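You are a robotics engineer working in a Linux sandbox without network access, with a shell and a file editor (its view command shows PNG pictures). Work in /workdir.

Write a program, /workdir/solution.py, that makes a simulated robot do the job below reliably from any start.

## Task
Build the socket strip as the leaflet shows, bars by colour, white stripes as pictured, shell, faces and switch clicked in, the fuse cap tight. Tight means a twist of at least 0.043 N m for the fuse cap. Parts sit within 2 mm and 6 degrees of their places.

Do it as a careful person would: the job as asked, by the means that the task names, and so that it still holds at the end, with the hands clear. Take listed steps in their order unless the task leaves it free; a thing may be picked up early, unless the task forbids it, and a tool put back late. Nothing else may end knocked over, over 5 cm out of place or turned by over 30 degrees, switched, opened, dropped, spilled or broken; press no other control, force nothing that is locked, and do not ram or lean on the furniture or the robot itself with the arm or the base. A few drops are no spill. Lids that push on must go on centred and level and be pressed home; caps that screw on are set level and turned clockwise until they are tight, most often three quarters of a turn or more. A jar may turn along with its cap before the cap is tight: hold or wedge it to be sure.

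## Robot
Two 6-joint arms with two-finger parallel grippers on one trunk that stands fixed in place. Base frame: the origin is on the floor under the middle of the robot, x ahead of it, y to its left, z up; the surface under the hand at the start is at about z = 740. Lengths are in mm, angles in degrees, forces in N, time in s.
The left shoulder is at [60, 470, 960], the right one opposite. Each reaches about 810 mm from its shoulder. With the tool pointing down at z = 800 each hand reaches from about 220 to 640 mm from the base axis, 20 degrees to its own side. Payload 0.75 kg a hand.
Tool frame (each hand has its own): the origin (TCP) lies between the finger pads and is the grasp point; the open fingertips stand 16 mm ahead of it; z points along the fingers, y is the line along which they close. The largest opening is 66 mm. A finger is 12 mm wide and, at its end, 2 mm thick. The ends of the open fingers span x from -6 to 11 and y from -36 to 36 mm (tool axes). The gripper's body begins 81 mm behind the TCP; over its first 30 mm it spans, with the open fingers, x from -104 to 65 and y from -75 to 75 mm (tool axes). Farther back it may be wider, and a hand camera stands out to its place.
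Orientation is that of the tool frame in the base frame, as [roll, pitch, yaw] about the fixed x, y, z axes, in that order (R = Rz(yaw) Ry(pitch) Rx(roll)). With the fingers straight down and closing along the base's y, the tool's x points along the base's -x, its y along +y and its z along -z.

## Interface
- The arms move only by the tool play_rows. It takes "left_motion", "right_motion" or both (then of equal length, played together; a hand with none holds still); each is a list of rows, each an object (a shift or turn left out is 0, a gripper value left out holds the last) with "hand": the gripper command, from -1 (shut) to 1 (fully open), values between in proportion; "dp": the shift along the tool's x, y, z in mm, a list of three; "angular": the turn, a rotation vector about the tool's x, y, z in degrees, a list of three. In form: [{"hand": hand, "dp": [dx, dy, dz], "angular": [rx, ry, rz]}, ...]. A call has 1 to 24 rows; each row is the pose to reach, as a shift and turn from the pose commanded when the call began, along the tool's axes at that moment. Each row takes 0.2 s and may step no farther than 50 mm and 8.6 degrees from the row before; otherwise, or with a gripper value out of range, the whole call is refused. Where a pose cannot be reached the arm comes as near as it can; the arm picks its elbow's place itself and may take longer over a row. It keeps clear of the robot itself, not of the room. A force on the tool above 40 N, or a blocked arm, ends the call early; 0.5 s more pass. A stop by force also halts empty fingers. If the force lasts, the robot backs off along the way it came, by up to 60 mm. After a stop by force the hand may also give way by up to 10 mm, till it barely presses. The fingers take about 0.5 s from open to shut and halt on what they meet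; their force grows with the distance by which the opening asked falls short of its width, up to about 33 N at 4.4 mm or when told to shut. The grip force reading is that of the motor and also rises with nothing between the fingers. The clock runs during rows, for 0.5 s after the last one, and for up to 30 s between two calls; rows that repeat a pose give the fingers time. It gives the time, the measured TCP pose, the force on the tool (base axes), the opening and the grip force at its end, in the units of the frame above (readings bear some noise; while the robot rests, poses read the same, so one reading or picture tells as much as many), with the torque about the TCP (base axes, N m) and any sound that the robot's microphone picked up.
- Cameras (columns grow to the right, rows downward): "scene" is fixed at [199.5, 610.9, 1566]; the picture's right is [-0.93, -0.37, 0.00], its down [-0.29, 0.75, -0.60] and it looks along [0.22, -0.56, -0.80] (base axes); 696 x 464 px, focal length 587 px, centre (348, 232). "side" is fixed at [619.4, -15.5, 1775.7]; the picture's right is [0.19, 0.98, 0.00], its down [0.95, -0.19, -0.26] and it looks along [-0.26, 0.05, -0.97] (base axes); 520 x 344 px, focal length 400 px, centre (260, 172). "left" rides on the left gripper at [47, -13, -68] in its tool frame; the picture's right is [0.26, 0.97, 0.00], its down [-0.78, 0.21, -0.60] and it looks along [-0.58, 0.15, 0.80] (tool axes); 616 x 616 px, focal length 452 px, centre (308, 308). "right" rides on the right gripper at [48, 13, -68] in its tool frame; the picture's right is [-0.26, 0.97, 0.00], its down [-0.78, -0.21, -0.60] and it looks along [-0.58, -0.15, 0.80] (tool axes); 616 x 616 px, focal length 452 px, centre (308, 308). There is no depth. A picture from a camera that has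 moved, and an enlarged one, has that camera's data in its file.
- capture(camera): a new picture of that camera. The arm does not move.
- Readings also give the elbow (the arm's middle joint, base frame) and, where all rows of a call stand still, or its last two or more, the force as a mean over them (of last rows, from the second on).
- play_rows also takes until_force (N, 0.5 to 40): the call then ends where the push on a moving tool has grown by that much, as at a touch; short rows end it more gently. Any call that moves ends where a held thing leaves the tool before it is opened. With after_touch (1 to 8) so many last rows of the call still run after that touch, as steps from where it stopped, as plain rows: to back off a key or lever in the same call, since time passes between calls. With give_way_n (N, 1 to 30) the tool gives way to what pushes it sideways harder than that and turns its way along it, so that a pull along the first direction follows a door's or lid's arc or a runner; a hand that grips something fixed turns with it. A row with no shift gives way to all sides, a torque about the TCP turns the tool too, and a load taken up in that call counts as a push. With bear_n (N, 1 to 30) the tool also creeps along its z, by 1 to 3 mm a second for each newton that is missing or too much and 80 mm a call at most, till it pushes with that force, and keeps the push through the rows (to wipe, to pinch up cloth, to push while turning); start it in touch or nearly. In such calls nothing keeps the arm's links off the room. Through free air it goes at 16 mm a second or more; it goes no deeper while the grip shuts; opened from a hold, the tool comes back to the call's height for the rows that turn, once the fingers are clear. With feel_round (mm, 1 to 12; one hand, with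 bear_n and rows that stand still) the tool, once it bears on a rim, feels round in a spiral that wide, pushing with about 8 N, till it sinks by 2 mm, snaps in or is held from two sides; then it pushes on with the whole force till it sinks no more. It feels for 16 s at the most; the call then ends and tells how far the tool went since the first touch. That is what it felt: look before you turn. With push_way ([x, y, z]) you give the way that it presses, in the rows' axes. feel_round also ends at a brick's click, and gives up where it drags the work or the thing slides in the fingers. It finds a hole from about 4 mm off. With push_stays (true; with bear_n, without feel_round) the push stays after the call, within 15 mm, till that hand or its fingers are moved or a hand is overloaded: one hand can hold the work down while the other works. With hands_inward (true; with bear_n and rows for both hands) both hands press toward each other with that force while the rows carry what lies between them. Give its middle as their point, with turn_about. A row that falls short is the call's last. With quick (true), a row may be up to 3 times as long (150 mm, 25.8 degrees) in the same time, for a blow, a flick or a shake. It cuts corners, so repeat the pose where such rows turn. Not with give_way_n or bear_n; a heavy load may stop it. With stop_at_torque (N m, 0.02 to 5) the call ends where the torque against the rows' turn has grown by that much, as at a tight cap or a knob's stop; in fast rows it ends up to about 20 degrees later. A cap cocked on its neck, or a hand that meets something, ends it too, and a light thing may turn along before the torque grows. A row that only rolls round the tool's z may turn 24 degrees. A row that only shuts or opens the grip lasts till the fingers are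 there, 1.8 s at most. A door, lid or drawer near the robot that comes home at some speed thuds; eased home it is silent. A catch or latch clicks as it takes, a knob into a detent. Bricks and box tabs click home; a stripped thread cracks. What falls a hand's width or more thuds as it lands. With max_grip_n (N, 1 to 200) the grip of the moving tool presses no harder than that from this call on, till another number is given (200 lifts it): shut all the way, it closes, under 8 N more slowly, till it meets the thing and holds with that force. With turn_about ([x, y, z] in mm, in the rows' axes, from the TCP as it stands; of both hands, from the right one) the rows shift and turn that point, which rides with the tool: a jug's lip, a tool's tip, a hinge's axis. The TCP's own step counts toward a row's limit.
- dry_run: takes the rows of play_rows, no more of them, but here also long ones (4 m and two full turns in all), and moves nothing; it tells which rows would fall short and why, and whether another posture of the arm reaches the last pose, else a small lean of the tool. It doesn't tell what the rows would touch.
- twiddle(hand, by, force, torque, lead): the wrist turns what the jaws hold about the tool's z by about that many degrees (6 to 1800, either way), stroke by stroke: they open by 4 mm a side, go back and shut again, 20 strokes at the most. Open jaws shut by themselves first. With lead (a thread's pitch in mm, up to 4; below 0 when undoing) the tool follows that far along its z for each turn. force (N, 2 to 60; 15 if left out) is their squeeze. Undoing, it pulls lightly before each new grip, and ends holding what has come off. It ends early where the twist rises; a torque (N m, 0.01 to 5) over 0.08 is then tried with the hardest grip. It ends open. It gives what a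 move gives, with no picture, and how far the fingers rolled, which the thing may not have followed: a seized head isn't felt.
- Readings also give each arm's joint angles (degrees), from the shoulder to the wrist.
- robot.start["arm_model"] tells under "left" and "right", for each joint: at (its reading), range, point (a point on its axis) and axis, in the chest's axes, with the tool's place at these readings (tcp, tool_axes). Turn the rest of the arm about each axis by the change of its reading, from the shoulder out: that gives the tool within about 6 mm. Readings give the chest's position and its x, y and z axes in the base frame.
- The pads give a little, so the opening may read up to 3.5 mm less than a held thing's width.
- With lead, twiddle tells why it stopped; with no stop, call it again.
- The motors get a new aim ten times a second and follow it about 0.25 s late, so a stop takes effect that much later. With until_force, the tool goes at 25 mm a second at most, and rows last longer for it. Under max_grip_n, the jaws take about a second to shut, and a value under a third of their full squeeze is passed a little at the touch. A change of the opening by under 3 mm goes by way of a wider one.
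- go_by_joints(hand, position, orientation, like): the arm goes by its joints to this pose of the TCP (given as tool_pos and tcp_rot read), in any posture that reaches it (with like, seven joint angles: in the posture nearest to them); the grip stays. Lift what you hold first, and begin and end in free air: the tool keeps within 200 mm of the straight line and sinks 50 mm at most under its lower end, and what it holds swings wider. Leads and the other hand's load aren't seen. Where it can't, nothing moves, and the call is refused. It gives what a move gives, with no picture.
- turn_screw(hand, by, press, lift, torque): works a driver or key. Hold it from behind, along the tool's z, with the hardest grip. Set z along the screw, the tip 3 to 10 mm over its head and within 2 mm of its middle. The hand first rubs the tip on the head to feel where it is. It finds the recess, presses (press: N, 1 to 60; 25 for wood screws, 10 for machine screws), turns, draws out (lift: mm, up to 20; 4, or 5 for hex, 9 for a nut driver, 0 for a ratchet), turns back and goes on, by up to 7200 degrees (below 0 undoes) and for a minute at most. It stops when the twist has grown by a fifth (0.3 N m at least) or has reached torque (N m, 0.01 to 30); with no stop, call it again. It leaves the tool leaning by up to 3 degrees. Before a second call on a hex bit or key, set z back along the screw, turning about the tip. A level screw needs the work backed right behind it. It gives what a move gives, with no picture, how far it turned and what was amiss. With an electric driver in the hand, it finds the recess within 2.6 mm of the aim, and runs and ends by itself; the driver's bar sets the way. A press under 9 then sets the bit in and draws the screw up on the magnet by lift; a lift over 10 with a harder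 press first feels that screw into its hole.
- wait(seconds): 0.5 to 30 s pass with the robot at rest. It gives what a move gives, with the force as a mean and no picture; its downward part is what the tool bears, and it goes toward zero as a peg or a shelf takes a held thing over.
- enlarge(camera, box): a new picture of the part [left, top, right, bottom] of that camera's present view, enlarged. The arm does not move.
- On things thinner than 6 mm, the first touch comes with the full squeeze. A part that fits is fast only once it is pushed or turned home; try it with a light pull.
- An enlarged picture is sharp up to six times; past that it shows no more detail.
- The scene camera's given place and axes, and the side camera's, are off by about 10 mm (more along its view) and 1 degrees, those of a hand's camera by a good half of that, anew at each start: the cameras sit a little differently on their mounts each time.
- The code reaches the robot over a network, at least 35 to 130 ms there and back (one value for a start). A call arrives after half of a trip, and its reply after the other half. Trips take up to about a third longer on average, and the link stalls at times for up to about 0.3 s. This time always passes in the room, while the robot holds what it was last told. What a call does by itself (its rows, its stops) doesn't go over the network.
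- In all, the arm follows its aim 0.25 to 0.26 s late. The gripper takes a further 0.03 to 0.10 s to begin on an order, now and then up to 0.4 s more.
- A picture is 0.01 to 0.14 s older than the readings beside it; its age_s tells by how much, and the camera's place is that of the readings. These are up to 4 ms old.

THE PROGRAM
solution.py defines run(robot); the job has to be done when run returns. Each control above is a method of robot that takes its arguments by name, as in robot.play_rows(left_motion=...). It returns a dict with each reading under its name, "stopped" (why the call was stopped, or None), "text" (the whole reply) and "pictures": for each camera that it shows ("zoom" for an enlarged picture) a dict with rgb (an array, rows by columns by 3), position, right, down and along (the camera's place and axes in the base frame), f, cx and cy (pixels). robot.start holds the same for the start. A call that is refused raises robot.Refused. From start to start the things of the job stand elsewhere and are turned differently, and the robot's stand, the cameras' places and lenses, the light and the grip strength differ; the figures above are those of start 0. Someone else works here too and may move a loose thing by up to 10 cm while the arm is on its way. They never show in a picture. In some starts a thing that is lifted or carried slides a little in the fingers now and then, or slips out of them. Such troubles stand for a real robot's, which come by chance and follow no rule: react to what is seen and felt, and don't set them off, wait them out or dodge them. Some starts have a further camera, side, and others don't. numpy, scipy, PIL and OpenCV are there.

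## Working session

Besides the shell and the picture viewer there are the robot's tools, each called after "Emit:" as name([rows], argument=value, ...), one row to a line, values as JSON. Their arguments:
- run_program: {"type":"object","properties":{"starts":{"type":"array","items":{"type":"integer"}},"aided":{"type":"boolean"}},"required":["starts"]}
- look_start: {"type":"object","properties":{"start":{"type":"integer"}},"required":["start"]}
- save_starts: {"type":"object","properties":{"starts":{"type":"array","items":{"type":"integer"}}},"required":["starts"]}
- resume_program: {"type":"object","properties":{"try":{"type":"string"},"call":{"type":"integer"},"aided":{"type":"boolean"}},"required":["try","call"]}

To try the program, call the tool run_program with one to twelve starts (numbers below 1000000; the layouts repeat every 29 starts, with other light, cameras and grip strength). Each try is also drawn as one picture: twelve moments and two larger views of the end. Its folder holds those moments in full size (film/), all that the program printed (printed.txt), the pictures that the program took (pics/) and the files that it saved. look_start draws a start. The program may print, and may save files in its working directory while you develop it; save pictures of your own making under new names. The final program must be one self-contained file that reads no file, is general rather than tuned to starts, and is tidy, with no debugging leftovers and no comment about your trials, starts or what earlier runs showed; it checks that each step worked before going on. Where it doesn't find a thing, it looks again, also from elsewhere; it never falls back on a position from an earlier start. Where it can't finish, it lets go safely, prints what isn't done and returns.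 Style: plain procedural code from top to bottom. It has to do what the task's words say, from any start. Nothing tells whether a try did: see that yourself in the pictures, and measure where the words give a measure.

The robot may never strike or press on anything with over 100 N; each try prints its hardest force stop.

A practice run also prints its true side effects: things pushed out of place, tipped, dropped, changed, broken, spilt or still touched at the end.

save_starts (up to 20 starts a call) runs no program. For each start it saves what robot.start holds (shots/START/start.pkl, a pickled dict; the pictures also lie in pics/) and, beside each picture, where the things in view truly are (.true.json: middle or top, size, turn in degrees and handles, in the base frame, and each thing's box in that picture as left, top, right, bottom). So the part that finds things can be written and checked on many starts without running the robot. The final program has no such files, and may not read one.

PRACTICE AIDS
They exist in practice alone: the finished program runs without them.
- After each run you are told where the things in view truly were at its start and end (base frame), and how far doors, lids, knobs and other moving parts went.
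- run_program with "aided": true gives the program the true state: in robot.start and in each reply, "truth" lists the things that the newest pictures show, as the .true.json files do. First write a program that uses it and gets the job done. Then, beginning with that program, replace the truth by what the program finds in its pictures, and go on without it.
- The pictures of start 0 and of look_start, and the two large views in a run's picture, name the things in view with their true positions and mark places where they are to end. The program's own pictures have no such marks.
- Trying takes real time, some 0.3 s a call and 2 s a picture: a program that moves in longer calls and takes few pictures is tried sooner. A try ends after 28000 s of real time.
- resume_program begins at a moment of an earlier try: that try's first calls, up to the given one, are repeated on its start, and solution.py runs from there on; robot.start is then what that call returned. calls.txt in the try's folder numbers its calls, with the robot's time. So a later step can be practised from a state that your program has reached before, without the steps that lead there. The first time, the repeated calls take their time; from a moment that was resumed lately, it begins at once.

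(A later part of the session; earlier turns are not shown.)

```bash
cd /workdir && cat src/10_geometry.py src/20_models.py
```

```text
"""Builds the socket strip of the leaflet.

Lengths are in mm and angles in degrees. A pose is a 4 x 4 matrix. Every part has a solid
model, whose edges are fitted to the hand cameras' pictures; the same fits calibrate the arms.
"""
import os

os.environ.setdefault("OPENBLAS_NUM_THREADS", "1")

import cv2
import numpy as np
from numpy.linalg import inv, norm
from scipy.spatial.transform import Rotation

cv2.setNumThreads(1)

HANDS = ("left", "right")
SIDE = {"left": 1, "right": -1}
X, Y, Z = np.eye(3)
TABLE_Z = 740.0
BOARD_Z = 751.0

STATE = {}  # the robot and its last reply
ARM = {}  # by hand: aim, readings, calibration and what it holds
THING = {}  # by name: kind, pose and state of everything on the table


class Trouble(Exception):
    """A step did not work as it should."""


# ---------------------------------------------------------------------------- geometry


def pose(p=(0, 0, 0), R=np.eye(3)):
    p = np.asarray(p, float)
    T = np.zeros(np.broadcast_shapes(p.shape[:-1], R.shape[:-2]) + (4, 4))
    T[..., :3, :3], T[..., :3, 3], T[..., 3, 3] = R, p, 1
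    return T


def about(axis, degrees):
    """Rotation about x (0), y (1) or z (2)."""
    a = np.radians(degrees)
    R = np.zeros(np.shape(a) + (3, 3))
    i, j = (axis + 1) % 3, (axis + 2) % 3
    R[..., axis, axis] = 1
    R[..., i, i] = R[..., j, j] = np.cos(a)
    R[..., j, i], R[..., i, j] = np.sin(a), -np.sin(a)
    return R


def rotation(vector):
    v = np.asarray(vector, float)
    return Rotation.from_rotvec(v.reshape(-1, 3), degrees=True).as_matrix().reshape(v.shape + (3,))


def turn_of(T):
    R = T[..., :3, :3]
    return Rotation.from_matrix(R.reshape(-1, 3, 3)).as_rotvec(degrees=True).reshape(R.shape[:-1])


def flat(x, y, z, yaw=0.0):
    return pose(np.stack(np.broadcast_arrays(x, y, z), -1), about(2, yaw))


def yaw_of(T):
    return np.degrees(np.arctan2(T[..., 1, 0], T[..., 0, 0]))


def apply(T, points):
    if np.ndim(points) == 1:
        return T[..., :3, :3] @ points + T[..., :3, 3]
    return points @ np.swapaxes(T[..., :3, :3], -1, -2) + T[..., None, :3, 3]


def moved(T, shift):
    return pose(shift) @ T


def nudged(T, step, centre):
    """T shifted by step[:3] and turned by step[3:] about the centre."""
    return pose(centre + step[:3], rotation(step[3:])) @ moved(T, -centre)


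def unit(v):
    return v / np.maximum(norm(v, axis=-1, keepdims=True), 1e-9)


def angle_between(a, b):
    return np.degrees(np.arccos(np.clip(np.sum(unit(a) * unit(b), -1), -1, 1)))


def swing(a, b):
    """The smallest rotation that takes direction a to direction b."""
    axis = np.cross(a, b)
    return rotation((unit(axis) if norm(axis) > 1e-9 else X) * angle_between(a, b))


def downward(p, yaw=0.0, tilt=0.0):
    """A tool pose. At yaw 0 the camera is on the robot's side; tilt leans the hand that way."""
    return pose(p, about(2, yaw) @ about(1, -np.asarray(tilt, float)) @ np.diag([-1.0, 1, -1]))


# ---------------------------------------------------------------------------- solid models


def box(x0, x1, y0, y1, z0, z1, solid=True):
    return "box", solid, np.array([x0, y0, z0], float), np.array([x1, y1, z1], float)


def slab(x, y, length, width, z0, z1, solid=True):
    return box(x - length / 2, x + length / 2, y - width / 2, y + width / 2, z0, z1, solid)


def rod(x, y, diameter, z0, z1, solid=True):
    return ("rod",) + slab(x, y, diameter, diameter, z0, z1, solid)[1:]


def inside(shapes, points):
    """Which points lie in the solid. Later shapes add to earlier ones or cut into them."""
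    result = np.zeros(points.shape[:-1], bool)
    for form, solid, low, high in shapes:
        hit = ((points >= low) & (points <= high)).all(-1)
        if form == "rod":
            hit &= norm(points[..., :2] - (low + high)[:2] / 2, axis=-1) <= (high - low)[0] / 2
        result[hit] = solid
    return result


def spread(length, spacing):
    count = max(2, round(length / spacing))
    return (np.arange(count)[:, None] + 0.5) / count * 2 - 1


def creases(shapes, spacing):
    """Points on the solid's edges, the normals of the two faces there, and which are convex."""
    rows = []
    for form, _, low, high in shapes:
        mid, half = (low + high) / 2, (high - low) / 2
        if form == "box":
            for along, a, b in ((X, Y, Z), (Y, Z, X), (Z, X, Y)):
                line = spread(2 * half @ along, spacing) * along
                rows += [(mid + (line + i * a + j * b) * half, a, b)
                         for i in (-1, 1) for j in (-1, 1)]
        else:
            ring = about(2, 180 * spread(2 * np.pi * half[0], spacing)[:, 0])[..., 0]
            rows += [(mid + (ring + end * Z) * half, ring, Z) for end in (-1, 1)]
    P, A, B = np.concatenate([np.broadcast_arrays(*row) for row in rows], axis=1)
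    signs = np.array([(1, 1), (1, -1), (-1, 1), (-1, -1)])
    filled = np.stack([inside(shapes, P + 0.12 * (i * A + j * B)) for i, j in signs], 1)
    convex, concave = filled.sum(1) == 1, filled.sum(1) == 3
    outward = signs[(filled == convex[:, None]).argmax(1)] * np.where(convex, -1, 1)[:, None]
    keep = np.flatnonzero(convex | concave)
    keep = keep[np.unique(np.round(P[keep] / 0.5), axis=0, return_index=True)[1]]
    return P[keep], (A * outward[:, :1])[keep], (B * outward[:, 1:])[keep], convex[keep]


def voxels(shapes, low, high, cell):
    axes = [np.arange(low[i] + cell / 2, high[i], cell) for i in range(3)]
    grid = np.zeros([len(a) for a in axes], bool)
    for form, solid, a, b in shapes:
        part = tuple(slice(*np.searchsorted(axes[i], [a[i], b[i]])) for i in range(3))
        mid = (a + b) / 2
        radius = np.hypot(axes[0][part[0], None] - mid[0], axes[1][None, part[1]] - mid[1])
        grid[part][(radius <= b[0] - mid[0]) | (form == "box")] = solid
    return np.pad(grid, 1)


def make_model(shapes, marks=(), spacing=1.0, cell=0.25):
    """Marks are flat rectangles on upper faces: x, y, length, width, z, turn."""
    P, A, B, convex = creases(shapes, spacing)
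    D = np.cross(A, B)
    for x, y, length, width, z, turn in marks:
        u, v = about(2, turn).T[:2]
        for along, across in ((u * length, v * width), (v * width, u * length)):
            line = spread(norm(along), spacing) * along / 2 + [x, y, z]
            line = np.r_[line + across / 2, line - across / 2]
            up = np.tile(Z, (len(line), 1))
            P, A, B, D = np.r_[P, line], np.r_[A, up], np.r_[B, up], np.r_[D, 0 * up + unit(along)]
            convex = np.r_[convex, np.ones(len(line), bool)]
    low = np.min([s[2] for s in shapes if s[1]], 0)
    high = np.max([s[3] for s in shapes if s[1]], 0)
    return dict(shapes=shapes, P=P, A=A, B=B, D=D, convex=convex, low=low, high=high,
                mid=(low + high) / 2, spacing=spacing, cell=cell,
                grid=voxels(shapes, low, high, cell))


SOCKETS_X = (-5, 45, 95)
GROOVES_Y = {"brown": -14, "green": 0, "blue": 14}
FUSE_X, SWITCH_X = -82, -52

MODEL = {
    "board": make_model([slab(0, 0, 640, 340, -11, -0.4), slab(0, 0, 630, 330, -0.4, 0.4)],
                        spacing=6, cell=2),
    "lower": make_model(
        [slab(0, 0, 260, 56, 0.6, 22), slab(0, 0, 254, 50, 10, 22, False),
         box(-127, -104, -25, 25, 10, 14), box(-127, -107.4, -13.6, 13.6, 3, 14, False),
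         box(-130, -127, -13.6, 13.6, 3, 22, False), slab(-123.2, 0, 4, 35.2, 3, 14, False),
         slab(FUSE_X, 0, 21.2, 21.2, 3, 10, False), slab(SWITCH_X, 0, 24, 40, 3, 10, False)]
        + [slab(45, y, 151.2, 3.6, 3, 10, False) for y in GROOVES_Y.values()],
        [(x, y, 4.3, 9, 10, 0) for x in (-35, 123.7) for y in GROOVES_Y.values()], 2, 0.5),
    "upper": make_model(
        [slab(0, 0, 260, 56, 6, 23), rod(FUSE_X, 0, 17.4, 6, 23, False),
         rod(SWITCH_X, 0, 16.1, 6, 23, False)]
        + [slab(x, 0, 41.2, 41.2, 16, 23, False) for x in SOCKETS_X]
        + [slab(x, 0, 23.3, 17.4, 13.3, 16, False) for x in SOCKETS_X], (), 2, 0.5),
    "rack": make_model([slab(0, 0, 165.2, 100, 0.4, 8.7)], spacing=3, cell=1),
    "block": make_model([box(-20.3, 74.5, -17.9, 17.9, 0.4, 13), rod(0, 0, 7.8, 2, 13, False),
                         rod(55.5, 0, 16.3, 2, 13, False)], spacing=2, cell=0.5),
    "bar": make_model([slab(0, 0, 150, 2.3, 0, 10)]
                      + [slab(x, 0, 9.8, 4.8, 7.3, 22) for x in (-50, 0, 50)]
                      + [slab(x, 0, 33.8, 4.8, 7.3, 13.5) for x in (-25, 25)]),
    "inlet": make_model([slab(0, 0, 22, 25.9, 0, 24), slab(-4.6, 0, 2.8, 34, 0, 24),
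                         box(-11, 3, -10.5, 10.5, 3.5, 20.5, False)]),
    "holder": make_model([slab(0, 0, 20, 20, 0, 7.7), rod(0, 0, 16, 7.7, 45),
                          rod(0, 0, 7.6, 20, 45, False)]),
    "shutter": make_model([slab(0, 0, 22, 16, 0, 3), slab(0, 0, 15, 5, 3, 13)], spacing=0.8),
    "face": make_model([slab(0, 0, 40, 40, 0, 6.7), slab(0, 0, 46, 46, 6.7, 15)],
                       [(0, 19, 24, 3.1, 15, 0), (7.5, 9, 4, 8, 15, 0), (-7.5, 9, 4, 8, 15, 0),
                        (0, 0, 2, 8, 15, 0), (7.5, -10, 2, 8, 15, -30), (-7.5, -10, 2, 8, 15, 30)],
                       1.3, 0.5),
    "fuse": make_model([rod(0, 0, 6, 0, 32)], spacing=0.7),
    "switch": make_model([rod(0, 0, 15.1, 0, 12), rod(0, 0, 22, 12, 21), rod(0, 0, 15, 21, 25)]),
    "cap": make_model([rod(0, 0, 17.9, 0, 15), rod(0, 0, 16, 0, 9, False)]),
}


def finger_section(width, back):
    """A finger's x range and its inner and outer y at this distance behind its tip."""
    inner = width / 2 + 0.096 * back
    return -1.8 - 0.353 * back, 8.2 + 0.194 * back, inner, inner + 1.66 + 0.356 * min(back, 50)


def finger_model(width):
    """The fingers' edges that their own camera sees."""
    lines = []
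    for side in (-1, 1):
        corners = []
        for back in (0, 30):
            rear, front, inner, outer = finger_section(width, back)
            corners += [np.array([x, side * y, 16 - back])
                        for x, y in ((rear, inner), (front, inner), (front, outer))]
        lines += [(corners[i], corners[j]) for i, j in ((0, 1), (1, 2), (0, 3), (2, 5))]
    P = [(a + b) / 2 + spread(norm(b - a), 0.7) * (b - a) / 2 for a, b in lines]
    D = [0 * p + unit(b - a) for p, (a, b) in zip(P, lines)]
    return dict(P=np.concatenate(P), D=np.concatenate(D), mid=np.zeros(3), grid=None)


def screened(model, points, eye, samples=40):
    """Which points the model hides from the eye (all in the model's frame)."""
    ray = unit(eye - points)
    ray[np.abs(ray) < 1e-6] = 1e-6
    a, b = (model["low"] - points) / ray, (model["high"] - points) / ray
    enter = np.maximum(np.minimum(a, b).max(1), 0)
    leave = np.maximum(a, b).min(1)
    hit = leave > enter
    t = enter[hit, None] + (leave - enter)[hit, None] * ((np.arange(samples) + 0.5) / samples) ** 1.3
    cells = (points[hit, None] + t[..., None] * ray[hit, None] - model["low"]) / model["cell"] + 1
    cells = np.minimum(cells.astype(int), np.array(model["grid"].shape) - 1)
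    hit[hit] = model["grid"][cells[..., 0], cells[..., 1], cells[..., 2]].any(1)
    return hit


def visible_edges(model, eye):
    """Points, directions and weights of the edges seen from the eye. Outlines count most."""
    if model["grid"] is None:
        return model["P"], model["D"], np.ones(len(model["P"]))
    ray = unit(eye - model["P"])
    a, b = np.sum(ray * model["A"], 1), np.sum(ray * model["B"], 1)
    keep = np.where(model["convex"], np.maximum(a, b), np.minimum(a, b)) > 0.05
    P, D = model["P"][keep], model["D"][keep]
    N = (model["A"] * (a > 0)[:, None] + model["B"] * (b > 0)[:, None])[keep]
    W = np.where(model["convex"], np.where(a * b < 0, 1, 0.6), 0.2)[keep]
    for form, solid, low, high in model["shapes"]:
        mid, half = (low + high) / 2, (high - low) / 2
        toward = (eye - mid) * [1, 1, 0]
        if form == "rod" and solid and norm(toward) > 1.5 * half[0]:
            for side in (-1, 1):
                out = about(2, side * np.degrees(np.arccos(half[0] / norm(toward)))) @ unit(toward)
                line = mid + (out + spread(2 * half[2], model["spacing"]) * Z) * half
                P, D, N = np.r_[P, line], np.r_[D, 0 * line + Z], np.r_[N, 0 * line + out]
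                W = np.r_[W, np.ones(len(line))]
    keep = ~screened(model, P + N * model["cell"] * 0.9, eye)
    return P[keep], D[keep], W[keep]
```

```bash
cd /workdir && cat src/30_arms.py src/40_vision.py
```

```text
# ---------------------------------------------------------------------------- arms

UPPER_ARM = np.array([59.55, 0, 300])
FOREARM, WRIST_TO_TCP = 300.0, 199.7
JOINT_LOW = np.array([-100, -60, 28, -120, 14, -168])
JOINT_HIGH = np.array([100, 67, 160, 120, 119, 168])


def shoulder(hand):
    return np.array([60.0, 470 * SIDE[hand], 960])


def pose_at(hand, q):
    """The tool's pose at these six joint angles."""
    s = -SIDE[hand]
    R = about(2, s * q[..., 0]) @ about(1, q[..., 1])
    p = shoulder(hand) + R @ UPPER_ARM
    R = R @ about(1, q[..., 2])
    p = p + R[..., 2] * FOREARM
    R = R @ about(2, s * q[..., 3]) @ about(1, q[..., 4])
    return pose(p + R[..., 2] * WRIST_TO_TCP, R @ about(2, s * q[..., 5]))


def joints_at(hand, T):
    """The inverse of pose_at. Beyond its reach the arm is stretched toward the pose."""
    wrist = T[..., :3, 3] - T[..., :3, 2] * WRIST_TO_TCP - shoulder(hand)
    upper, crook = norm(UPPER_ARM), np.arctan2(UPPER_ARM[0], UPPER_ARM[2])
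    waist = np.degrees(np.arctan2(wrist[..., 1], wrist[..., 0]))
    cosine = (np.sum(wrist**2, -1) - upper**2 - FOREARM**2) / (2 * upper * FOREARM)
    bend = np.arccos(np.clip(cosine, -1, 1))
    lean = np.arctan2(norm(wrist[..., :2], axis=-1), wrist[..., 2])
    lean = lean - np.arctan2(FOREARM * np.sin(bend), upper + FOREARM * np.cos(bend))
    M = np.swapaxes(about(2, waist) @ about(1, np.degrees(lean + bend)), -1, -2) @ T[..., :3, :3]
    s = -SIDE[hand]
    return np.degrees(np.stack([
        s * np.radians(waist), lean - crook, bend + crook, s * np.arctan2(M[..., 1, 2], M[..., 0, 2]),
        np.arccos(np.clip(M[..., 2, 2], -1, 1)), s * np.arctan2(M[..., 2, 1], -M[..., 2, 0])], -1))


def true_pose(hand, q, errors=None):
    """Where the tool truly is at these readings. Errors: joint offsets, shift, camera mount."""
    errors = ARM[hand]["errors"] if errors is None else errors
    return moved(pose_at(hand, q + errors[..., :6]), errors[..., 6:9])


def mount(hand, errors=None):
    """The camera's pose in the tool frame."""
    errors = ARM[hand]["errors"] if errors is None else errors
    return ARM[hand]["given_mount"] @ pose(errors[..., 9:12], rotation(errors[..., 12:15]))


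def joints_for(hand, T):
    errors = ARM[hand]["errors"]
    return joints_at(hand, moved(T, -errors[6:9])) - errors[:6]


def within_range(q, margin=0):
    return ((q > JOINT_LOW + margin) & (q < JOINT_HIGH - margin)).all(-1)


def tool(hand):
    return true_pose(hand, ARM[hand]["q"])


def read_pose(reply, hand):
    R = Rotation.from_euler("xyz", reply[hand + "_tcp_rot"], degrees=True).as_matrix()
    return pose(reply[hand + "_tool_pos"], R)


def take_in(reply, active=None):
    """Keeps a reply's readings. After a stop the moving arm is aimed at where it stands."""
    STATE["reply"] = reply
    for hand in HANDS:
        arm = ARM[hand]
        arm["q"] = joints_at(hand, read_pose(reply, hand))
        arm["width"] = reply[hand + "_gripper_width"]
        if hand == active and reply["stopped"]:
            arm["aim"] = arm["q"].copy()
    return reply


def trailing(hand, q, way):
    """How far joints that move this way (-1 to 1) stay off their aim, by friction and weight."""
    upper, fore = np.sin(np.radians([q[1] + 11, q[1] + q[2]]))
    load = 0.58 * upper + 0.42 * fore
    sag = np.array([0, 1.6 * load, 0.45 * fore, 0, 0, 0])
    friction = np.array([0.22, 1.0 * load, 0.35, 0.15, 0.2, 0.25])
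    learnt = ARM[hand]["trail"]
    return sag + learnt[0] - way * (friction + learnt[1])


def play(hand, aims, grip=None, **options):
    """Plays one row for each of these joint aims."""
    arm = ARM[hand]
    back = inv(pose_at(hand, arm["aim"]))
    rows = []
    for aim in aims:
        step = back @ pose_at(hand, aim)
        rows.append({"dp": step[:3, 3].tolist(), "angular": turn_of(step).tolist()})
        if grip is not None:
            rows[-1]["hand"] = float(np.clip(grip / 33 - 1, -1, 1))
    reply = STATE["robot"].play_rows(**{hand + "_motion": rows}, **options)
    arm["aim"] = np.array(aims[-1])
    return take_in(reply, hand)


def aims_along(hand, path):
    """The joint aims that make the joints pass through these readings despite their friction."""
    arm = ARM[hand]
    aims, last, way = [], arm["q"], arm["way"].copy()
    for q in path:
        moving = np.abs(q - last) > 0.04
        way = np.where(moving, np.sign(q - last), way)
        last = np.where(moving, q, last)
        aims.append(q - trailing(hand, q, way))
    arm["way"] = way
    return aims


def follow(hand, path, grip=None, **options):
    """Moves through these joint readings, one row each. Tells whether it was not stopped."""
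    aims = [ARM[hand]["aim"]]
    for aim in aims_along(hand, path):
        step = inv(pose_at(hand, aims[-1])) @ pose_at(hand, aim)
        count = int(max(norm(step[:3, 3]) / 46, norm(turn_of(step)) / 8.2)) + 1
        aims += list(np.linspace(aims[-1], aim, count + 1)[1:])
    for first in range(1, len(aims), 20):
        if play(hand, aims[first:first + 20], grip, **options)["stopped"]:
            return False
    return True


def straight(hand, start, end, pace):
    """Joint readings along a straight line of the tool, in steps of at most pace."""
    turn = turn_of(end @ inv(start))
    shift = end[:3, 3] - start[:3, 3]
    count = int(max(norm(shift) / pace, norm(turn) / min(7, pace))) + 1
    u = np.arange(1, count + 1)[:, None] / count
    return list(joints_for(hand, pose(start[:3, 3] + u * shift, rotation(u * turn) @ start[:3, :3])))


def rest(seconds=0.5):
    return take_in(STATE["robot"].wait(seconds=seconds))


def set_grip(hand, width, **options):
    return play(hand, [ARM[hand]["aim"]] * 2, width, **options)


def hand_points(width):
    """Points on the hull of the hand, in the tool frame."""
    points = []
    for back in (0, 3, 7, 12, 18, 26, 36, 50, 70):
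        rear, front, inner, outer = finger_section(width, back)
        points += [(x, side * y, 16 - back) for x in np.linspace(rear, front, 3)
                   for y in (inner, outer) for side in (-1, 1)]
    for xs, ys, zs in (((-28, 30), np.linspace(-76, 76, 7), (-80, -112)),
                       ((40, 66), (-27, 0, 27), (-62, -92)),
                       ((-105, -75, -45), (-26, 0, 26), (-98, -140)),
                       ((-32, 32), (-36, 36), (-150, -200, -235))):
        points += [(x, y, z) for x in xs for y in ys for z in zs]
    return np.array(points)


def hull_of(kind):
    """Points on the outer edges of a part."""
    model = MODEL[kind]
    points = model["P"][model["convex"]]
    return points[:: max(1, len(points) // 150)]


def carried_points(hand):
    points = hand_points(ARM[hand]["width"])
    held = ARM[hand]["held"]
    if held:
        points = np.r_[points, apply(ARM[hand]["grip"], hull_of(THING[held]["kind"]))]
    return points


def raised(hand, T, points, level):
    """The pose above T with all points above the level, drawn in to stay within reach."""
    T = moved(T, Z * max(0, level - apply(T, points)[:, 2].min()))
    inward = unit((shoulder(hand) - T[:3, 3] + T[:3, 2] * WRIST_TO_TCP) * [1, 1, 0])
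    while joints_for(hand, T)[2] < JOINT_LOW[2]:
        T = moved(T, 3 * inward)
    return T


def travel(hand, goal, grip=None, level=BOARD_Z + 80):
    """Goes to the pose over the top of everything on the table."""
    points = carried_points(hand)
    start = tool(hand)
    first, last = raised(hand, start, points, level), raised(hand, goal, points, level)
    a, b = joints_for(hand, first), joints_for(hand, last)
    way = pose_at(hand, np.linspace(a, b, 21))
    step = inv(way[:-1]) @ way[1:]
    count = int(20 * max(norm(step[:, :3, 3], axis=1).max() / 40, norm(turn_of(step), axis=1).max() / 7.5))
    path = straight(hand, start, first, 25) if norm(first - start) > 1 else []
    path += [joints_for(hand, raised(hand, true_pose(hand, q), points, level))
             for q in np.linspace(a, b, count + 2)[1:]]
    if norm(last - goal) > 1:
        path += straight(hand, last, goal, 15)
    if not follow(hand, path + path[-1:], grip):
        raise Trouble("the %s arm was stopped on its way" % hand)


def park(hand):
    goal = downward([330, 420 * SIDE[hand], 960], -15 * SIDE[hand])
    if norm(tool(hand)[:3, 3] - goal[:3, 3]) > 40:
        travel(hand, goal)


def bring(hand, goal, grip=None):
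    """Travels with one arm, the other being out of its way."""
    park(HANDS[1 - HANDS.index(hand)])
    travel(hand, goal, grip)


# ---------------------------------------------------------------------------- fitting models

WIDE = ((2, 6), (2, 4), (1, 5), (1, 3), (0, 4), (0, 2))  # pyramid level, reach in its pixels
NARROW = WIDE[2:]


def camera_pose(picture):
    axes = np.array([picture["right"], picture["down"], picture["along"]]).T
    return pose(picture["position"], Rotation.from_matrix(axes).as_matrix())


def make_view(hand, picture):
    view = dict(hand=hand, rgb=picture["rgb"], f=picture["f"], width=ARM[hand]["width"],
                centre=np.array([picture["cx"], picture["cy"]]) - 0.5,
                q=joints_at(hand, camera_pose(picture) @ inv(ARM[hand]["given_mount"])))
    update_view(view)
    return view


def update_view(view):
    """Sets the view's camera pose by the calibration, and masks the fingers."""
    hand = view["hand"]
    view["tool"] = true_pose(hand, view["q"])
    view["camera"] = view["tool"] @ mount(hand)
    view["free"] = np.ones(view["rgb"].shape[:2], np.uint8)
    for side in (-1, 1):
        for backs in ((0, 45), (45, 72)):
            corners = []
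            for back in backs:
                rear, front, inner, outer = finger_section(view["width"], back)
                corners += [(x, side * y, 16 - back) for y in (inner, outer)
                            for x in (rear, front + 8 * (back > 45))]
            pixels = project(view, apply(view["tool"], np.array(corners))).clip(-9000, 9000)
            cv2.fillConvexPoly(view["free"], cv2.convexHull(np.round(pixels).astype(np.int32)), 0)
    view["free"] = cv2.erode(view["free"], np.ones((9, 9), np.uint8))


def snap(hand, point=None, radius=0):
    """A new view; given a point, enlarged to this radius around it."""
    if point is None:
        return make_view(hand, STATE["robot"].capture(camera=hand)["pictures"][hand])
    lens = STATE["robot"].start["pictures"][hand]
    p = apply(inv(tool(hand) @ mount(hand)), point)
    size = lens["rgb"].shape[0]
    half = np.clip(lens["f"] * radius / p[2], size / 10, size / 2)
    u, v = np.clip(p[:2] / p[2] * lens["f"] + [lens["cx"], lens["cy"]], half, size - half)
    part = [int(u - half), int(v - half), int(u - half) + int(2 * half), int(v - half) + int(2 * half)]
    return make_view(hand, STATE["robot"].enlarge(camera=hand, box=part)["pictures"]["zoom"])


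def pyramid(view, level):
    if "levels" not in view:
        view["levels"] = [cv2.GaussianBlur(np.log(view["rgb"].astype(np.float32) + 20), (0, 0), 0.7)]
    while len(view["levels"]) <= level:
        view["levels"].append(cv2.pyrDown(view["levels"][-1]))
    return view["levels"][level]


def project(view, points):
    Q = apply(inv(view["camera"]), points)
    return Q[..., :2] / np.maximum(Q[..., 2:], 1) * view["f"] + view["centre"]


def in_sight(view, pixels):
    u, v = np.round(pixels).clip(-1, 9999).astype(int).T
    rows, columns = view["free"].shape
    seen = (u > 3) & (v > 3) & (u < columns - 4) & (v < rows - 4)
    seen[seen] = view["free"][v[seen], u[seen]] > 0
    return seen


def edge_normals(Q, D):
    """Unit normals in the picture of edges with these places and directions in the camera frame."""
    tangent = D[..., :2] - Q[..., :2] / Q[..., 2:] * D[..., 2:]
    return unit(tangent)[..., ::-1] * [1, -1], norm(tangent, axis=-1)


def edges_in_view(view, model, T, screens=()):
    """The model's edges that are in sight: points, pixels, normals there and weights."""
    eye = view["camera"][:3, 3]
    P, D, W = visible_edges(model, apply(inv(T), eye))
    P, R = apply(T, P), view["camera"][:3, :3]
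    Q = (P - eye) @ R
    normal, length = edge_normals(Q, D @ T[:3, :3].T @ R)
    pixels = project(view, P)
    keep = in_sight(view, pixels) & (length > 0.15) & (Q[:, 2] > 20)
    for kind, place in screens:
        back = inv(place)
        ahead = P[keep] + 0.8 * unit(eye - P[keep])
        keep[keep] = ~screened(MODEL[kind], apply(back, ahead), apply(back, eye))
    return P[keep], pixels[keep], normal[keep], W[keep]


def edge_candidates(view, pixels, normal, level, reach):
    """Offsets and strengths of the three strongest edges along each normal."""
    steps = np.arange(-reach - 2, reach + 3)
    tangent = normal[:, ::-1] * [1, -1]
    grid = (pixels[:, None, None] / 2**level + steps[:, None] * normal[:, None, None]
            + np.array([-1.5, 0, 1.5])[:, None, None] * tangent[:, None, None])
    profile = cv2.remap(pyramid(view, level), grid.reshape(len(pixels), -1, 2).astype(np.float32), None,
                        cv2.INTER_LINEAR, borderMode=cv2.BORDER_REPLICATE)
    profile = profile.reshape(len(pixels), 3, -1, 3).mean(1)
    slope = norm(profile[:, 2:] - profile[:, :-2], axis=2)
    a, b, c = slope[:, :-2], slope[:, 1:-1], slope[:, 2:]
    strength = np.where((b >= a) & (b > c), b, 0)
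    offset = steps[2:-2] + np.clip(0.5 * (a - c) / np.minimum(a - 2 * b + c, -1e-6), -1, 1)
    best = np.argsort(-strength, 1)[:, :3]
    return np.take_along_axis(offset, best, 1) * 2**level, np.take_along_axis(strength, best, 1)


def belief(shift, turn, axes=np.eye(3)):
    """The weight of a prior pose that is known to within this shift and turn along the axes."""
    weight = np.zeros((6, 6))
    weight[:3, :3] = axes / np.square(shift) @ axes.T
    weight[3:, 3:] = axes / np.square(turn) @ axes.T
    return weight


def fit(views, model, T, prior, stages=WIDE, screens=(), expected=None):
    """Fits a model's edges to the views. Gives the pose, a score (0 to 1) and the fit's weight."""
    expected = T if expected is None else expected
    for level, reach in stages:
        centre = apply(T, model["mid"])
        drift = np.r_[centre - apply(expected, model["mid"]), turn_of(T @ inv(expected))]
        rows = []
        for view in views:
            P, pixels, normal, W = edges_in_view(view, model, T, screens)
            if len(P):
                Q = apply(inv(view["camera"]), P)
                slope = np.c_[normal, -np.sum(normal * Q[:, :2], 1) / Q[:, 2]] * view["f"] / Q[:, 2:]
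                slope = slope @ view["camera"][:3, :3].T
                J = np.c_[slope, np.radians(np.cross(P - centre, slope))]
                rows.append((J, W) + edge_candidates(view, pixels, normal, level, reach))
        if sum(len(row[0]) for row in rows) < 12:
            return T, 0.0, np.zeros((6, 6))
        J, W, offset, strength = (np.concatenate(column) for column in zip(*rows))
        quality = (strength / (strength + 0.06)) ** 2
        step, index = np.zeros(6), np.arange(len(J))
        for scale in np.geomspace(0.7 * reach, max(0.9, 0.2 * reach), 5) * 2**level:
            match = quality / (1 + ((offset - (J @ step)[:, None]) / scale) ** 2) ** 2
            best = match.argmax(1)
            weight = match[index, best] * W * 0.25 / scale**2
            firmness = J.T @ (J * weight[:, None])
            step = np.linalg.solve(firmness + prior, J.T @ (weight * offset[index, best]) - prior @ drift)
        T = nudged(T, step, centre)
    return T, float(match[index, best] @ W / W.sum()), firmness


def edge_maps(view, level, margin):
    """For twelve directions, how much of an edge with that normal each pixel shows."""
    gx, gy = (cv2.Sobel(pyramid(view, level), cv2.CV_32F, *d) / 4 for d in ((1, 0), (0, 1)))
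    xx, xy, yy = (gx * gx).sum(2), (gx * gy).sum(2), (gy * gy).sum(2)
    strength, direction = np.sqrt(xx + yy), 0.5 * np.arctan2(2 * xy, xx - yy)
    strength = strength / (strength + 0.12) * view["free"][:: 2**level, :: 2**level]
    maps = [cv2.GaussianBlur(strength * np.cos(direction - k * np.float32(np.pi / 12)) ** 8, (0, 0), 0.7)
            for k in range(12)]
    maps = np.pad(maps, ((0, 0), (margin, margin + 1), (margin, margin + 1)))
    return np.lib.stride_tricks.sliding_window_view(maps, (2 * margin + 1,) * 2, (1, 2))


def direction_bins(normal):
    return np.round(np.arctan2(normal[..., 1], normal[..., 0]) * 12 / np.pi).astype(int) % 12


def slide(view, model, guesses, level, margin, screens=()):
    """Slides each guess over the picture to where its edges match best; the best come first."""
    maps = edge_maps(view, level, margin)
    found = []
    for T in guesses:
        P, pixels, normal, W = edges_in_view(view, model, T, screens)
        some = slice(None, None, len(P) // 300 + 1)
        if len(P) > 12:
            u, v = np.round(pixels[some] / 2**level).astype(int).T
            score = np.tensordot(W[some], maps[direction_bins(normal[some]), v, u], 1) / W[some].sum()
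            row, column = np.unravel_index(score.argmax(), score.shape)
            depth = apply(inv(view["camera"]), P)[:, 2].mean()
            shift = np.array([column - margin, row - margin, 0]) * 2**level * depth / view["f"]
            found.append((score.max(), moved(T, view["camera"][:3, :3] @ shift)))
    return [T for _, T in sorted(found, key=lambda pair: -pair[0])]


def best_fit(views, model, guesses, prior, **options):
    results = [fit(views, model, T, prior, **options) for T in guesses]
    return max(results, key=lambda result: result[1], default=(None, 0.0, None))
```

```bash
cd /workdir && cat cam.py dev.py vis.py m.py calib.py; cat solution.py; ls runs v | head -120
```

```text
from kin import *
def cam_T(p): return pose(p['position'],R=np.array([p['right'],p['down'],p['along']]).T)
def mount(start,h):
    M=inv(meas(start,h))@cam_T(start['pictures'][h]); u,_,v=np.linalg.svd(M[:3,:3]); M[:3,:3]=u@v; return M
def look(C,pt,d,yaw,tilt):
    T=down([0,0,0],yaw,tilt); W=T@C; T[:3,3]=np.array(pt)-W[:3,2]*d-W[:3,3]; return T
def ok(h,T):
    q=ik(h,T)
    return q is not None and q[2]>25 and q[1]<68 and abs(q[3])<100 and 5<q[4]<122 and abs(q[5])<170
import numpy as np, pickle, time
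from scipy.spatial.transform import Rotation as Rot
np.set_printoptions(precision=2,suppress=True,linewidth=160)
def pose(p,rpy=None,R=None):
    T=np.eye(4); T[:3,3]=p
    if rpy is not None: T[:3,:3]=Rot.from_euler('xyz',rpy,degrees=True).as_matrix()
    if R is not None: T[:3,:3]=R
    return T
def rv(v): return Rot.from_rotvec(np.asarray(v,float),degrees=True).as_matrix()
def lg(R): return Rot.from_matrix(R).as_rotvec(degrees=True)
inv=np.linalg.inv
def meas(r,h): return pose(r[h+'_tool_pos'],r[h+'_tcp_rot'])
def down(p,yaw=0,tilt=0):
    # yaw 0: camera on the robot's side; tilt>0 fingers point away from the camera side
    return pose(p,R=rv([0,0,yaw])@rv([0,-tilt,0])@np.diag([-1.,1,-1]))
def rows_to(D,step=45,turn=8,hand=None,hold=0):
    w=lg(D[:3,:3]); n=max(1,int(np.ceil(max(np.linalg.norm(D[:3,3])/step,np.linalg.norm(w)/turn))))
    rows=[dict(dp=(D[:3,3]*k/n).tolist(),angular=(w*k/n).tolist()) for k in range(1,n+1)]
    rows+=[dict(rows[-1]) for _ in range(hold)]
    if hand is not None:
        for r in rows: r['hand']=hand
    return rows
class A:
    def __init__(s,robot):
        s.rb=robot; s.r=robot.start; s.cmd={h:meas(s.r,h) for h in('left','right')}; s.log=[]
    def joints(s,h,T,**k):
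        s.r=s.rb.go_by_joints(hand=h,position=T[:3,3].tolist(),orientation=Rot.from_matrix(T[:3,:3]).as_euler('xyz',degrees=True).tolist(),**k); s.cmd[h]=T.copy(); s.note(h,'joints'); return s.r
    def line(s,h,T,step=45,turn=8,hand=None,hold=0,**k):
        s.r=s.rb.play_rows(**{h+'_motion':rows_to(inv(s.cmd[h])@T,step,turn,hand,hold)},**k); s.cmd[h]=T.copy(); s.note(h,'line'); return s.r
    def wait(s,h,t):
        s.r=s.rb.wait(seconds=t); s.note(h,'wait'); return s.r
    def note(s,h,w,pic=None):
        s.log.append(dict(what=w,h=h,cmd=s.cmd[h].copy(),r={k:v for k,v in s.r.items() if k not in('pictures','truth')},pic=pic,rp=list(s.r.get('pictures',{}))))
    def pic(s,h,box=None):
        r=s.rb.capture(camera=h) if box is None else s.rb.enlarge(camera=h,box=box)
        p=r['pictures'][h if box is None else 'zoom']; s.note(h,'pic',p); return p
    def save(s): pickle.dump(dict(log=s.log,start={k:v for k,v in s.rb.start.items()}),open('out.pkl','wb'))
from cam import *
import cv2
cv2.setNumThreads(1)
def box(x0,x1,y0,y1,z0,z1,solid=True): return ('box',solid,np.array([x0,y0,z0],float),np.array([x1,y1,z1],float))
def slab(x,y,sx,sy,z0,z1,solid=True): return box(x-sx/2,x+sx/2,y-sy/2,y+sy/2,z0,z1,solid)
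def cyl(x,y,d,z0,z1,solid=True): return ('cyl',solid,np.array([x-d/2,y-d/2,z0],float),np.array([x+d/2,y+d/2,z1],float))
def inside(prims,P):
    out=np.zeros(P.shape[:-1],bool)
    for kind,solid,lo,hi in prims:
        m=((P>=lo)&(P<=hi)).all(-1)
        if kind=='cyl':
            c=(lo+hi)/2; m&=(P[...,0]-c[0])**2+(P[...,1]-c[1])**2<=(hi[0]-c[0])**2
        out[m]=solid
    return out
def make_model(prims,marks=(),step=2.0,cell=0.5):
    P,A,B,ID=[],[],[],[]
    I=np.eye(3)
    for k,(kind,solid,lo,hi) in enumerate(prims):
        c,h=(lo+hi)/2,(hi-lo)/2
        if kind=='box':
            for t in range(3):
                n=max(2,int(round(2*h[t]/step))); u=(np.arange(n)+.5)/n*2-1
                for sa in(-1,1):
                    for sb in(-1,1):
                        a,b=sa*I[(t+1)%3],sb*I[(t+2)%3]; U=u[:,None]*I[t]+a+b
                        P.append(c+U*h);A.append(np.tile(a,(n,1)));B.append(np.tile(b,(n,1)));ID.append(np.c_[np.full(n,k),U])
        else:
            n=max(16,int(2*np.pi*h[0]/step)); w=np.arange(n)*2*np.pi/n; a=np.c_[np.cos(w),np.sin(w),0*w]
            for s in(-1,1):
                U=a+s*I[2]; P.append(c+U*h);A.append(a);B.append(np.tile(s*I[2],(n,1)));ID.append(np.c_[np.full(n,k),U])
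    P,A,B,ID=map(np.concatenate,(P,A,B,ID))
    sg=np.array([(1,1),(1,-1),(-1,1),(-1,-1)])
    Q=np.stack([inside(prims,P+.12*(a*A+b*B)) for a,b in sg],1); n=Q.sum(1); keep=(n==1)|(n==3)
    odd=np.where((n==1)[:,None],Q,~Q).argmax(1); f=np.where(n==1,-1,1)[:,None]
    A,B=A*sg[odd,:1]*f,B*sg[odd,1:]*f
    P,A,B,ID,convex=P[keep],A[keep],B[keep],ID[keep],(n==1)[keep]
    _,u=np.unique(np.round(P/.6),axis=0,return_index=True); P,A,B,ID,convex=P[u],A[u],B[u],ID[u],convex[u]
    D=np.cross(A,B)
    for k,(x,y,sx,sy,z,turn) in enumerate(marks):
        R=Rz(turn)
        for t,(l,w) in enumerate(((sx,sy),(sy,sx))):
            n=max(1,int(round(l/step*1.3))); u=((np.arange(n)+.5)/n-.5)*l
            for s in(-1,1):
                p=np.array([x,y,z])+u[:,None]*R[:,t]+s*w/2*R[:,1-t]
                P=np.r_[P,p];A=np.r_[A,np.tile(I[2],(n,1))];B=np.r_[B,np.tile(I[2],(n,1))];D=np.r_[D,np.tile(R[:,t],(n,1))];convex=np.r_[convex,np.ones(n,bool)]
                ID=np.r_[ID,np.c_[np.full(n,-1-k),((p-[x,y,z])@R)/[sx/2,sy/2,1]]]
    lo=np.min([p[2] for p in prims if p[1]],0);hi=np.max([p[3] for p in prims if p[1]],0)
    ax=[np.arange(lo[i]+cell/2,hi[i],cell,dtype=np.float32) for i in range(3)]
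    vox=np.zeros([len(a) for a in ax],bool)
    for kind,solid,l,h in prims:
        sl=tuple(slice(*np.searchsorted(ax[i],[l[i],h[i]])) for i in range(3))
        if kind=='box': vox[sl]=solid
        else:
            c=(l+h)/2; vox[sl][(ax[0][sl[0],None]-c[0])**2+(ax[1][None,sl[1]]-c[1])**2<=(h[0]-c[0])**2]=solid
    return dict(prims=prims,marks=marks,P=P,A=A,B=B,D=D,convex=convex,ID=ID,lo=lo,hi=hi,vox=np.pad(vox,1),cell=cell,step=step)
def blocked(m,P,eye,n=40):
    d=eye-P; d=d/np.linalg.norm(d,axis=1,keepdims=True); d[np.abs(d)<1e-6]=1e-6
    a,b=(m['lo']-P)/d,(m['hi']-P)/d
    t0=np.maximum(np.minimum(a,b).max(1),0); t1=np.maximum(a,b).min(1); hit=t1>t0; out=np.zeros(len(P),bool)
    t=t0[hit,None]+(t1-t0)[hit,None]*((np.arange(n)+.5)/n)**1.3
    i=((P[hit,None]+t[...,None]*d[hit,None]-m['lo'])/m['cell']+1).astype(int)
    i=np.minimum(i,np.array(m['vox'].shape)-1)
    out[hit]=m['vox'][i[...,0],i[...,1],i[...,2]].any(1); return out
def seen_edges(m,eye):
    v=eye-m['P']; v/=np.linalg.norm(v,axis=1,keepdims=True); fa,fb=(v*m['A']).sum(1),(v*m['B']).sum(1)
    k=np.where(m['convex'],np.maximum(fa,fb)>.05,np.minimum(fa,fb)>.05)
    P,D,N,ID=m['P'][k],m['D'][k],(m['A']*(fa>0)[:,None]+m['B']*(fb>0)[:,None])[k],m['ID'][k]
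    W=np.where(m['convex'],np.where(fa*fb<0,1,.7),.3)[k]
    for j,(kind,solid,lo,hi) in enumerate(m['prims']):
        if kind=='cyl' and solid:
            c,h=(lo+hi)/2,(hi-lo)/2; e=eye[:2]-c[:2]; r=np.linalg.norm(e)
            if r>1.5*h[0]:
                n=max(2,int(2*h[2]/m['step']));u=(np.arange(n)+.5)/n*2-1
                for s in(-1,1):
                    w=np.arctan2(e[1],e[0])+s*np.arccos(h[0]/r); a=np.array([np.cos(w),np.sin(w),0]); U=a+u[:,None]*[0,0,1]
                    P=np.r_[P,c+U*h];D=np.r_[D,np.tile([0,0,1.],(n,1))];N=np.r_[N,np.tile(a,(n,1))];W=np.r_[W,np.ones(n)];ID=np.r_[ID,np.c_[np.full(n,j),U]]
    k=~blocked(m,P+N*m['cell']*.9,eye)
    return P[k],D[k],W[k],ID[k]
def app(T,P): return P@T[:3,:3].T+T[:3,3]
def prep(p):
    v=dict(p); v['lv']=[cv2.GaussianBlur(np.log(p['rgb'].astype(np.float32)+25),(0,0),.7)]
    for k in range(3): v['lv'].append(cv2.pyrDown(v['lv'][-1]))
    return v
def proj(v,Q): return Q[...,:2]/Q[...,2:]*v['f']+[v['cx']-.5,v['cy']-.5]
def normals(Q,E):
    t=E[...,:2]*Q[...,2:]-Q[...,:2]*E[...,2:]; l=np.linalg.norm(t,axis=-1,keepdims=True)
    return t[...,::-1]*[1,-1]/np.maximum(l,1e-9),l[...,0]/Q[...,2]
def peaks(v,uv,n,level,reach,K=3):
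    s=2**level; o=np.arange(-reach-2,reach+3); t=n[:,::-1]*[1,-1]
    g=(uv[:,None,None]/s+o[None,None,:,None]*n[:,None,None]+np.array([-1.5,0,1.5])[None,:,None,None]*t[:,None,None]).astype(np.float32)
    pr=cv2.remap(v['lv'][level],g.reshape(len(uv),-1,2),None,cv2.INTER_LINEAR,borderMode=cv2.BORDER_REPLICATE).reshape(len(uv),3,len(o),3).mean(1)
    d=np.linalg.norm(pr[:,2:]-pr[:,:-2],axis=2); a,b,c=d[:,:-2],d[:,1:-1],d[:,2:]
    st=np.where((b>=a)&(b>c),b,0); pos=o[2:-2]+.5*(a-c)/np.minimum(a-2*b+c,-1e-6)
    i=np.argsort(-st,1)[:,:K]
    return np.take_along_axis(pos,i,1)*s,np.take_along_axis(st,i,1)
def step_pose(T,x,c):
    R=rv(x[3:]); U=T.copy(); U[:3,:3]=R@T[:3,:3]; U[:3,3]=R@(T[:3,3]-c)+c+x[:3]; return U
def fit(v,m,T,sched=((2,6),(2,4),(1,5),(1,3),(0,4),(0,2)),sig=(30,30,30,20,20,20),free=None):
    """T: model in the camera frame"""
    mid=(m['lo']+m['hi'])/2; H,Wd=v['rgb'].shape[:2]; tot=np.zeros(6); L=np.diag(1/np.array(sig,float)**2)
    for level,reach in sched:
        P,D,W,ID=seen_edges(m,inv(T)[:3,3]); Q=app(T,P); uv=proj(v,Q); n,l=normals(Q,D@T[:3,:3].T)
        k=(uv>3).all(1)&(uv[:,0]<Wd-4)&(uv[:,1]<H-4)&(l>.15)&(Q[:,2]>20)
        if free is not None: k[k]=free[uv[k,1].astype(int),uv[k,0].astype(int)]
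        P,W,Q,uv,n,ID=P[k],W[k],Q[k],uv[k],n[k],ID[k]
        if len(P)<10: return T,0,None
        pos,st=peaks(v,uv,n,level,reach); c=app(T,mid)
        Jt=np.c_[n,-(n*Q[:,:2]).sum(1)/Q[:,2]]*v['f']/Q[:,2:]; J=np.c_[Jt,np.cross(Q-c,Jt)*np.pi/180]
        x=np.zeros(6); q=st/(st+.1)
        for s in np.geomspace(reach*.7,max(.7,reach*.2),5)*2**level:
            e=pos-(J@x)[:,None]; w=q*q/(1+(e/s)**2)**2; j=w.argmax(1)[:,None]
            y=np.take_along_axis(pos,j,1)[:,0]; w=np.take_along_axis(w,j,1)[:,0]; ww=w*W/s**2
            Hs=J.T@(J*ww[:,None]); x=np.linalg.solve(Hs+L,J.T@(ww*y)-L@tot)
        T=step_pose(T,x,c); tot+=x
    return T,(w*W).sum()/W.sum(),dict(P=P,ID=ID,w=w*W,res=y-J@x,Jt=Jt,J=J,H=Hs)
def shifts(v,m,Ts,level,rad,free=None):
    im=v['lv'][level]; gx=cv2.Sobel(im,cv2.CV_32F,1,0)/4; gy=cv2.Sobel(im,cv2.CV_32F,0,1)/4
    xx,xy,yy=(gx*gx).sum(2),(gx*gy).sum(2),(gy*gy).sum(2); mag=np.sqrt(xx+yy); ang=.5*np.arctan2(2*xy,xx-yy); s=2**level
    G=np.stack([cv2.GaussianBlur(mag/(mag+.15)*np.cos(ang-k*np.pi/12)**8,(0,0),.7) for k in range(12)]); G=np.pad(G,((0,0),(rad+1,rad+1),(rad+1,rad+1)))
    out=[]
    for T in Ts:
        P,D,W,_=seen_edges(m,inv(T)[:3,3]); Q=app(T,P); uv=proj(v,Q)/s; n,l=normals(Q,D@T[:3,:3].T)
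        k=(uv>0).all(1)&(uv<np.array(im.shape[1::-1])-1).all(1)&(Q[:,2]>20); b=np.round(np.arctan2(n[k,1],n[k,0])*12/np.pi).astype(int)%12; u=np.round(uv[k]).astype(int)+1
        win=np.lib.stride_tricks.sliding_window_view(G,(2*rad+1,2*rad+1),(1,2))
        if k.sum()<5: continue
        S=np.tensordot(W[k],win[b,u[:,1],u[:,0]],1)/W[k].sum(); j=np.unravel_index(S.argmax(),S.shape)
        c=np.array([*((uv[k].mean(0)*s-[v['cx'],v['cy']])/v['f']),1]); c2=c+[(j[1]-rad)*s/v['f'],(j[0]-rad)*s/v['f'],0]
        w=np.cross(c/np.linalg.norm(c),c2/np.linalg.norm(c2)); out.append((S.max(),pose([0,0,0],R=rv(np.degrees(w)))@T))
    return sorted(out,key=lambda t:-t[0])
def draw(v,m,T,im=None,z=1,col=(255,0,255)):
    im=cv2.resize(v['rgb'],None,fx=z,fy=z,interpolation=cv2.INTER_CUBIC) if im is None else im
    P=seen_edges(m,inv(T)[:3,3])[0]; Q=app(T,P); Q=Q[Q[:,2]>10]
    for u in (proj(v,Q)+.5)*z-.5:
        if abs(u).max()<5000: cv2.circle(im,(int(u[0]*8),int(u[1]*8)),6,col,-1,cv2.LINE_AA,3)
    return im
def rectify(v,T,x0,x1,y0,y1,z,ppm):
    X,Y=np.meshgrid(np.arange(x0,x1,1/ppm),np.arange(y1,y0,-1/ppm)); uv=proj(v,app(T,np.dstack([X,Y,0*X+z]))).astype(np.float32)
    return cv2.remap(v['rgb'],uv,None,cv2.INTER_CUBIC)
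import pickle,sys
import numpy as np, cv2
from PIL import Image
def mont(ims,nc):
    h=max(i.shape[0] for i in ims); w=max(i.shape[1] for i in ims)
    nr=(len(ims)+nc-1)//nc
    M=np.zeros((nr*h,nc*w,3),np.uint8)
    for k,i in enumerate(ims):
        M[k//nc*h:k//nc*h+i.shape[0],k%nc*w:k%nc*w+i.shape[1]]=i
    return M
if __name__=='__main__':
    ims=[]
    for s in range(0,29):
        d=pickle.load(open(f'shots/{s}/start.pkl','rb'))
        ims.append(d['pictures']['side']['rgb'])
    Image.fromarray(mont(ims[:12],3)).save('v/side1.png')
    Image.fromarray(mont(ims[12:24],3)).save('v/side2.png')
    ims=[]
    for s in range(0,6):
        d=pickle.load(open(f'shots/{s}/start.pkl','rb'))
        ims.append(d['pictures']['scene']['rgb'])
    Image.fromarray(mont(ims,2)).save('v/scene1.png')
from cam import *
def spin(axis,deg):
    a=np.radians(deg); c,s=np.cos(a),np.sin(a); R=np.zeros(np.shape(a)+(3,3)); i,j=(axis+1)%3,(axis+2)%3
    R[...,axis,axis]=1; R[...,i,i]=R[...,j,j]=c; R[...,j,i]=s; R[...,i,j]=-s; return R
def rvb(v): return Rot.from_rotvec(v.reshape(-1,3),degrees=True).as_matrix().reshape(v.shape+(3,))
def mk(R,p):
    T=np.zeros(R.shape[:-2]+(4,4)); T[...,:3,:3]=R; T[...,:3,3]=p; T[...,3,3]=1; return T
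NP=27
def fkx(h,q,x):
    s=1 if h=='left' else -1
    a,b=np.radians(q[...,1]+11),np.radians(q[...,1]+q[...,2]); q4,q5=np.radians(q[...,3]),np.radians(q[...,4])
    up,fo=np.sin(a),np.sin(b); ha=np.sin(b)*np.cos(q5)+np.cos(b)*np.sin(q5)*np.cos(q4)
    wr=np.sin(b)*np.cos(q4)*np.cos(q5)+np.cos(b)*np.sin(q5); ro=np.sin(b)*np.sin(q4)*np.sin(q5)
    q=q+x[...,:6]; z=0*q[...,0]
    q=q+np.stack([z,x[...,17]*up+x[...,18]*fo+x[...,19]*ha,x[...,20]*fo+x[...,21]*ha,x[...,22]*ro,x[...,23]*wr,z],-1)
    R=spin(0,x[...,15]+z)@spin(1,x[...,16]+z)@spin(2,-s*q[...,0])@spin(1,q[...,1]); p=np.array([60.,470*s,960])+x[...,12:15]+R@UP*(1+x[...,24:25]/300)
    R=R@spin(1,q[...,2]); p=p+R[...,2]*(FORE+x[...,25:26])
    R=R@spin(2,-s*q[...,3])@spin(1,q[...,4]); p=p+R[...,2]*(HAND+x[...,26:27])
    return mk(R@spin(2,-s*q[...,5]),p)
def solve(h,R,sig,W,its=8):
    q=np.array([r['q'] for r in R]); C=R[0]['C']; To=np.array([r['T'] for r in R]); c=np.array([r['c'] for r in R]); cm=np.einsum('nij,nj->ni',inv(To),np.c_[c,np.ones(len(c))])
    x=np.zeros(NP); s=np.array([.3,.3,.4,.08,.08,.06])
    def res(x):
        T=inv(fkx(h,q,x[:,None])@C@mk(rvb(x[:,9:12]),x[:,6:9])[:,None])@W
        return np.concatenate([np.einsum('knij,nj->kni',T,cm)[...,:3]-c,Rot.from_matrix((T[...,:3,:3]@To[:,:3,:3].transpose(0,2,1)).reshape(-1,3,3)).as_rotvec(degrees=True).reshape(len(x),-1,3)],-1)/s
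    for it in range(its):
        e=res(x+np.r_[np.zeros((1,NP)),np.eye(NP)*1e-3]); J=((e[1:]-e[0])/1e-3).reshape(NP,-1).T
        w=np.repeat(1/(1+(e[0]**2).sum(1)/(12*max(1,4.**(4-it)))),6)
        x-=np.linalg.solve(J.T@(J*w[:,None])+np.diag(1/sig**2),J.T@(w*e[0].ravel())+x/sig**2)
    return x,e[0]*s
import sys; sys.path.insert(0,'/workdir')
from cam import *
def run(robot):
    a=A(robot); C={h:mount(robot.start,h) for h in('left','right')}
    rng=np.random.default_rng(1)
    park={'left':down([330,400,1000],-20),'right':down([330,-400,1000],20)}
    a.joints('right',park['right'])
    for h in('left','right'):
        P=[]
        while len(P)<30:
            pt=[rng.uniform(400,520),rng.uniform(-40,180),765]
            T=look(C[h],pt,rng.uniform(240,420),rng.uniform(-170,170),rng.uniform(-20,40))
            if ok(h,T) and 890<T[2,3]<1050 and 250<T[0,3]<600 and (T[:3,3]-T[:3,2]*200)[0]>200: P.append(T)
        P.sort(key=lambda T:ik(h,T)[5])
        for T in P:
            try: a.joints(h,T)
            except robot.Refused as e: print(e); continue
            a.pic(h); a.log[-1]['name']='cal'
        a.joints(h,park[h])
        for g in (1,.5,0,-.5,-.8,-1):
            a.line(h,park[h],hand=g,hold=3); a.pic(h); a.log[-1]['name']='fing'
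        a.line(h,park[h],hand=1,hold=3)
    # the left fingers as the right camera sees them
    a.joints('left',down([420,40,900],-90))
    for yaw in (-90,-45,0,45):
        a.joints('left',down([420,40,900],yaw))
        a.joints('right',look(C['right'],[420,40,935],260,90,45))
        a.pic('right',[128,128,488,488]); a.log[-1]['name']='other'
    a.joints('right',park['right'])
    # repeatability
    h='left'; T=down([440,130,850],-30); q0=ik(h,T)
    a.joints(h,down([440,130,930],-30))
    for mode,(back,n) in enumerate((([1.5,-3.5,-2,2,2,2],1),([1.5,-3.5,-2,2,2,2],3),([1.5,-3.5,-2,2,2,2],8))):
      for k in range(8):
        q=q0+rng.uniform(-.3,.3,6)
        a.line(h,fk(h,q+back),hold=1)
        U=fk(h,q); a.line(h,U,step=np.linalg.norm(U[:3,3]-a.cmd[h][:3,3])/n+.01); a.log[-1]['name']=f'rep{mode}'
        a.wait(h,1); a.log[-1]['name']=f'wait{mode}'
    a.save()
runs:
003_start0
004_start0
005_start0
006_start0
007_start0
007_start29
007_start58
008_start0
008_start29
009_start0
009_start29
009_start58
009_start87

v:
a.png
b.png
leaf0.png
leaf0_full.png
leaf1.png
leaf1_full.png
scene1.png
side1.png
side2.png
```

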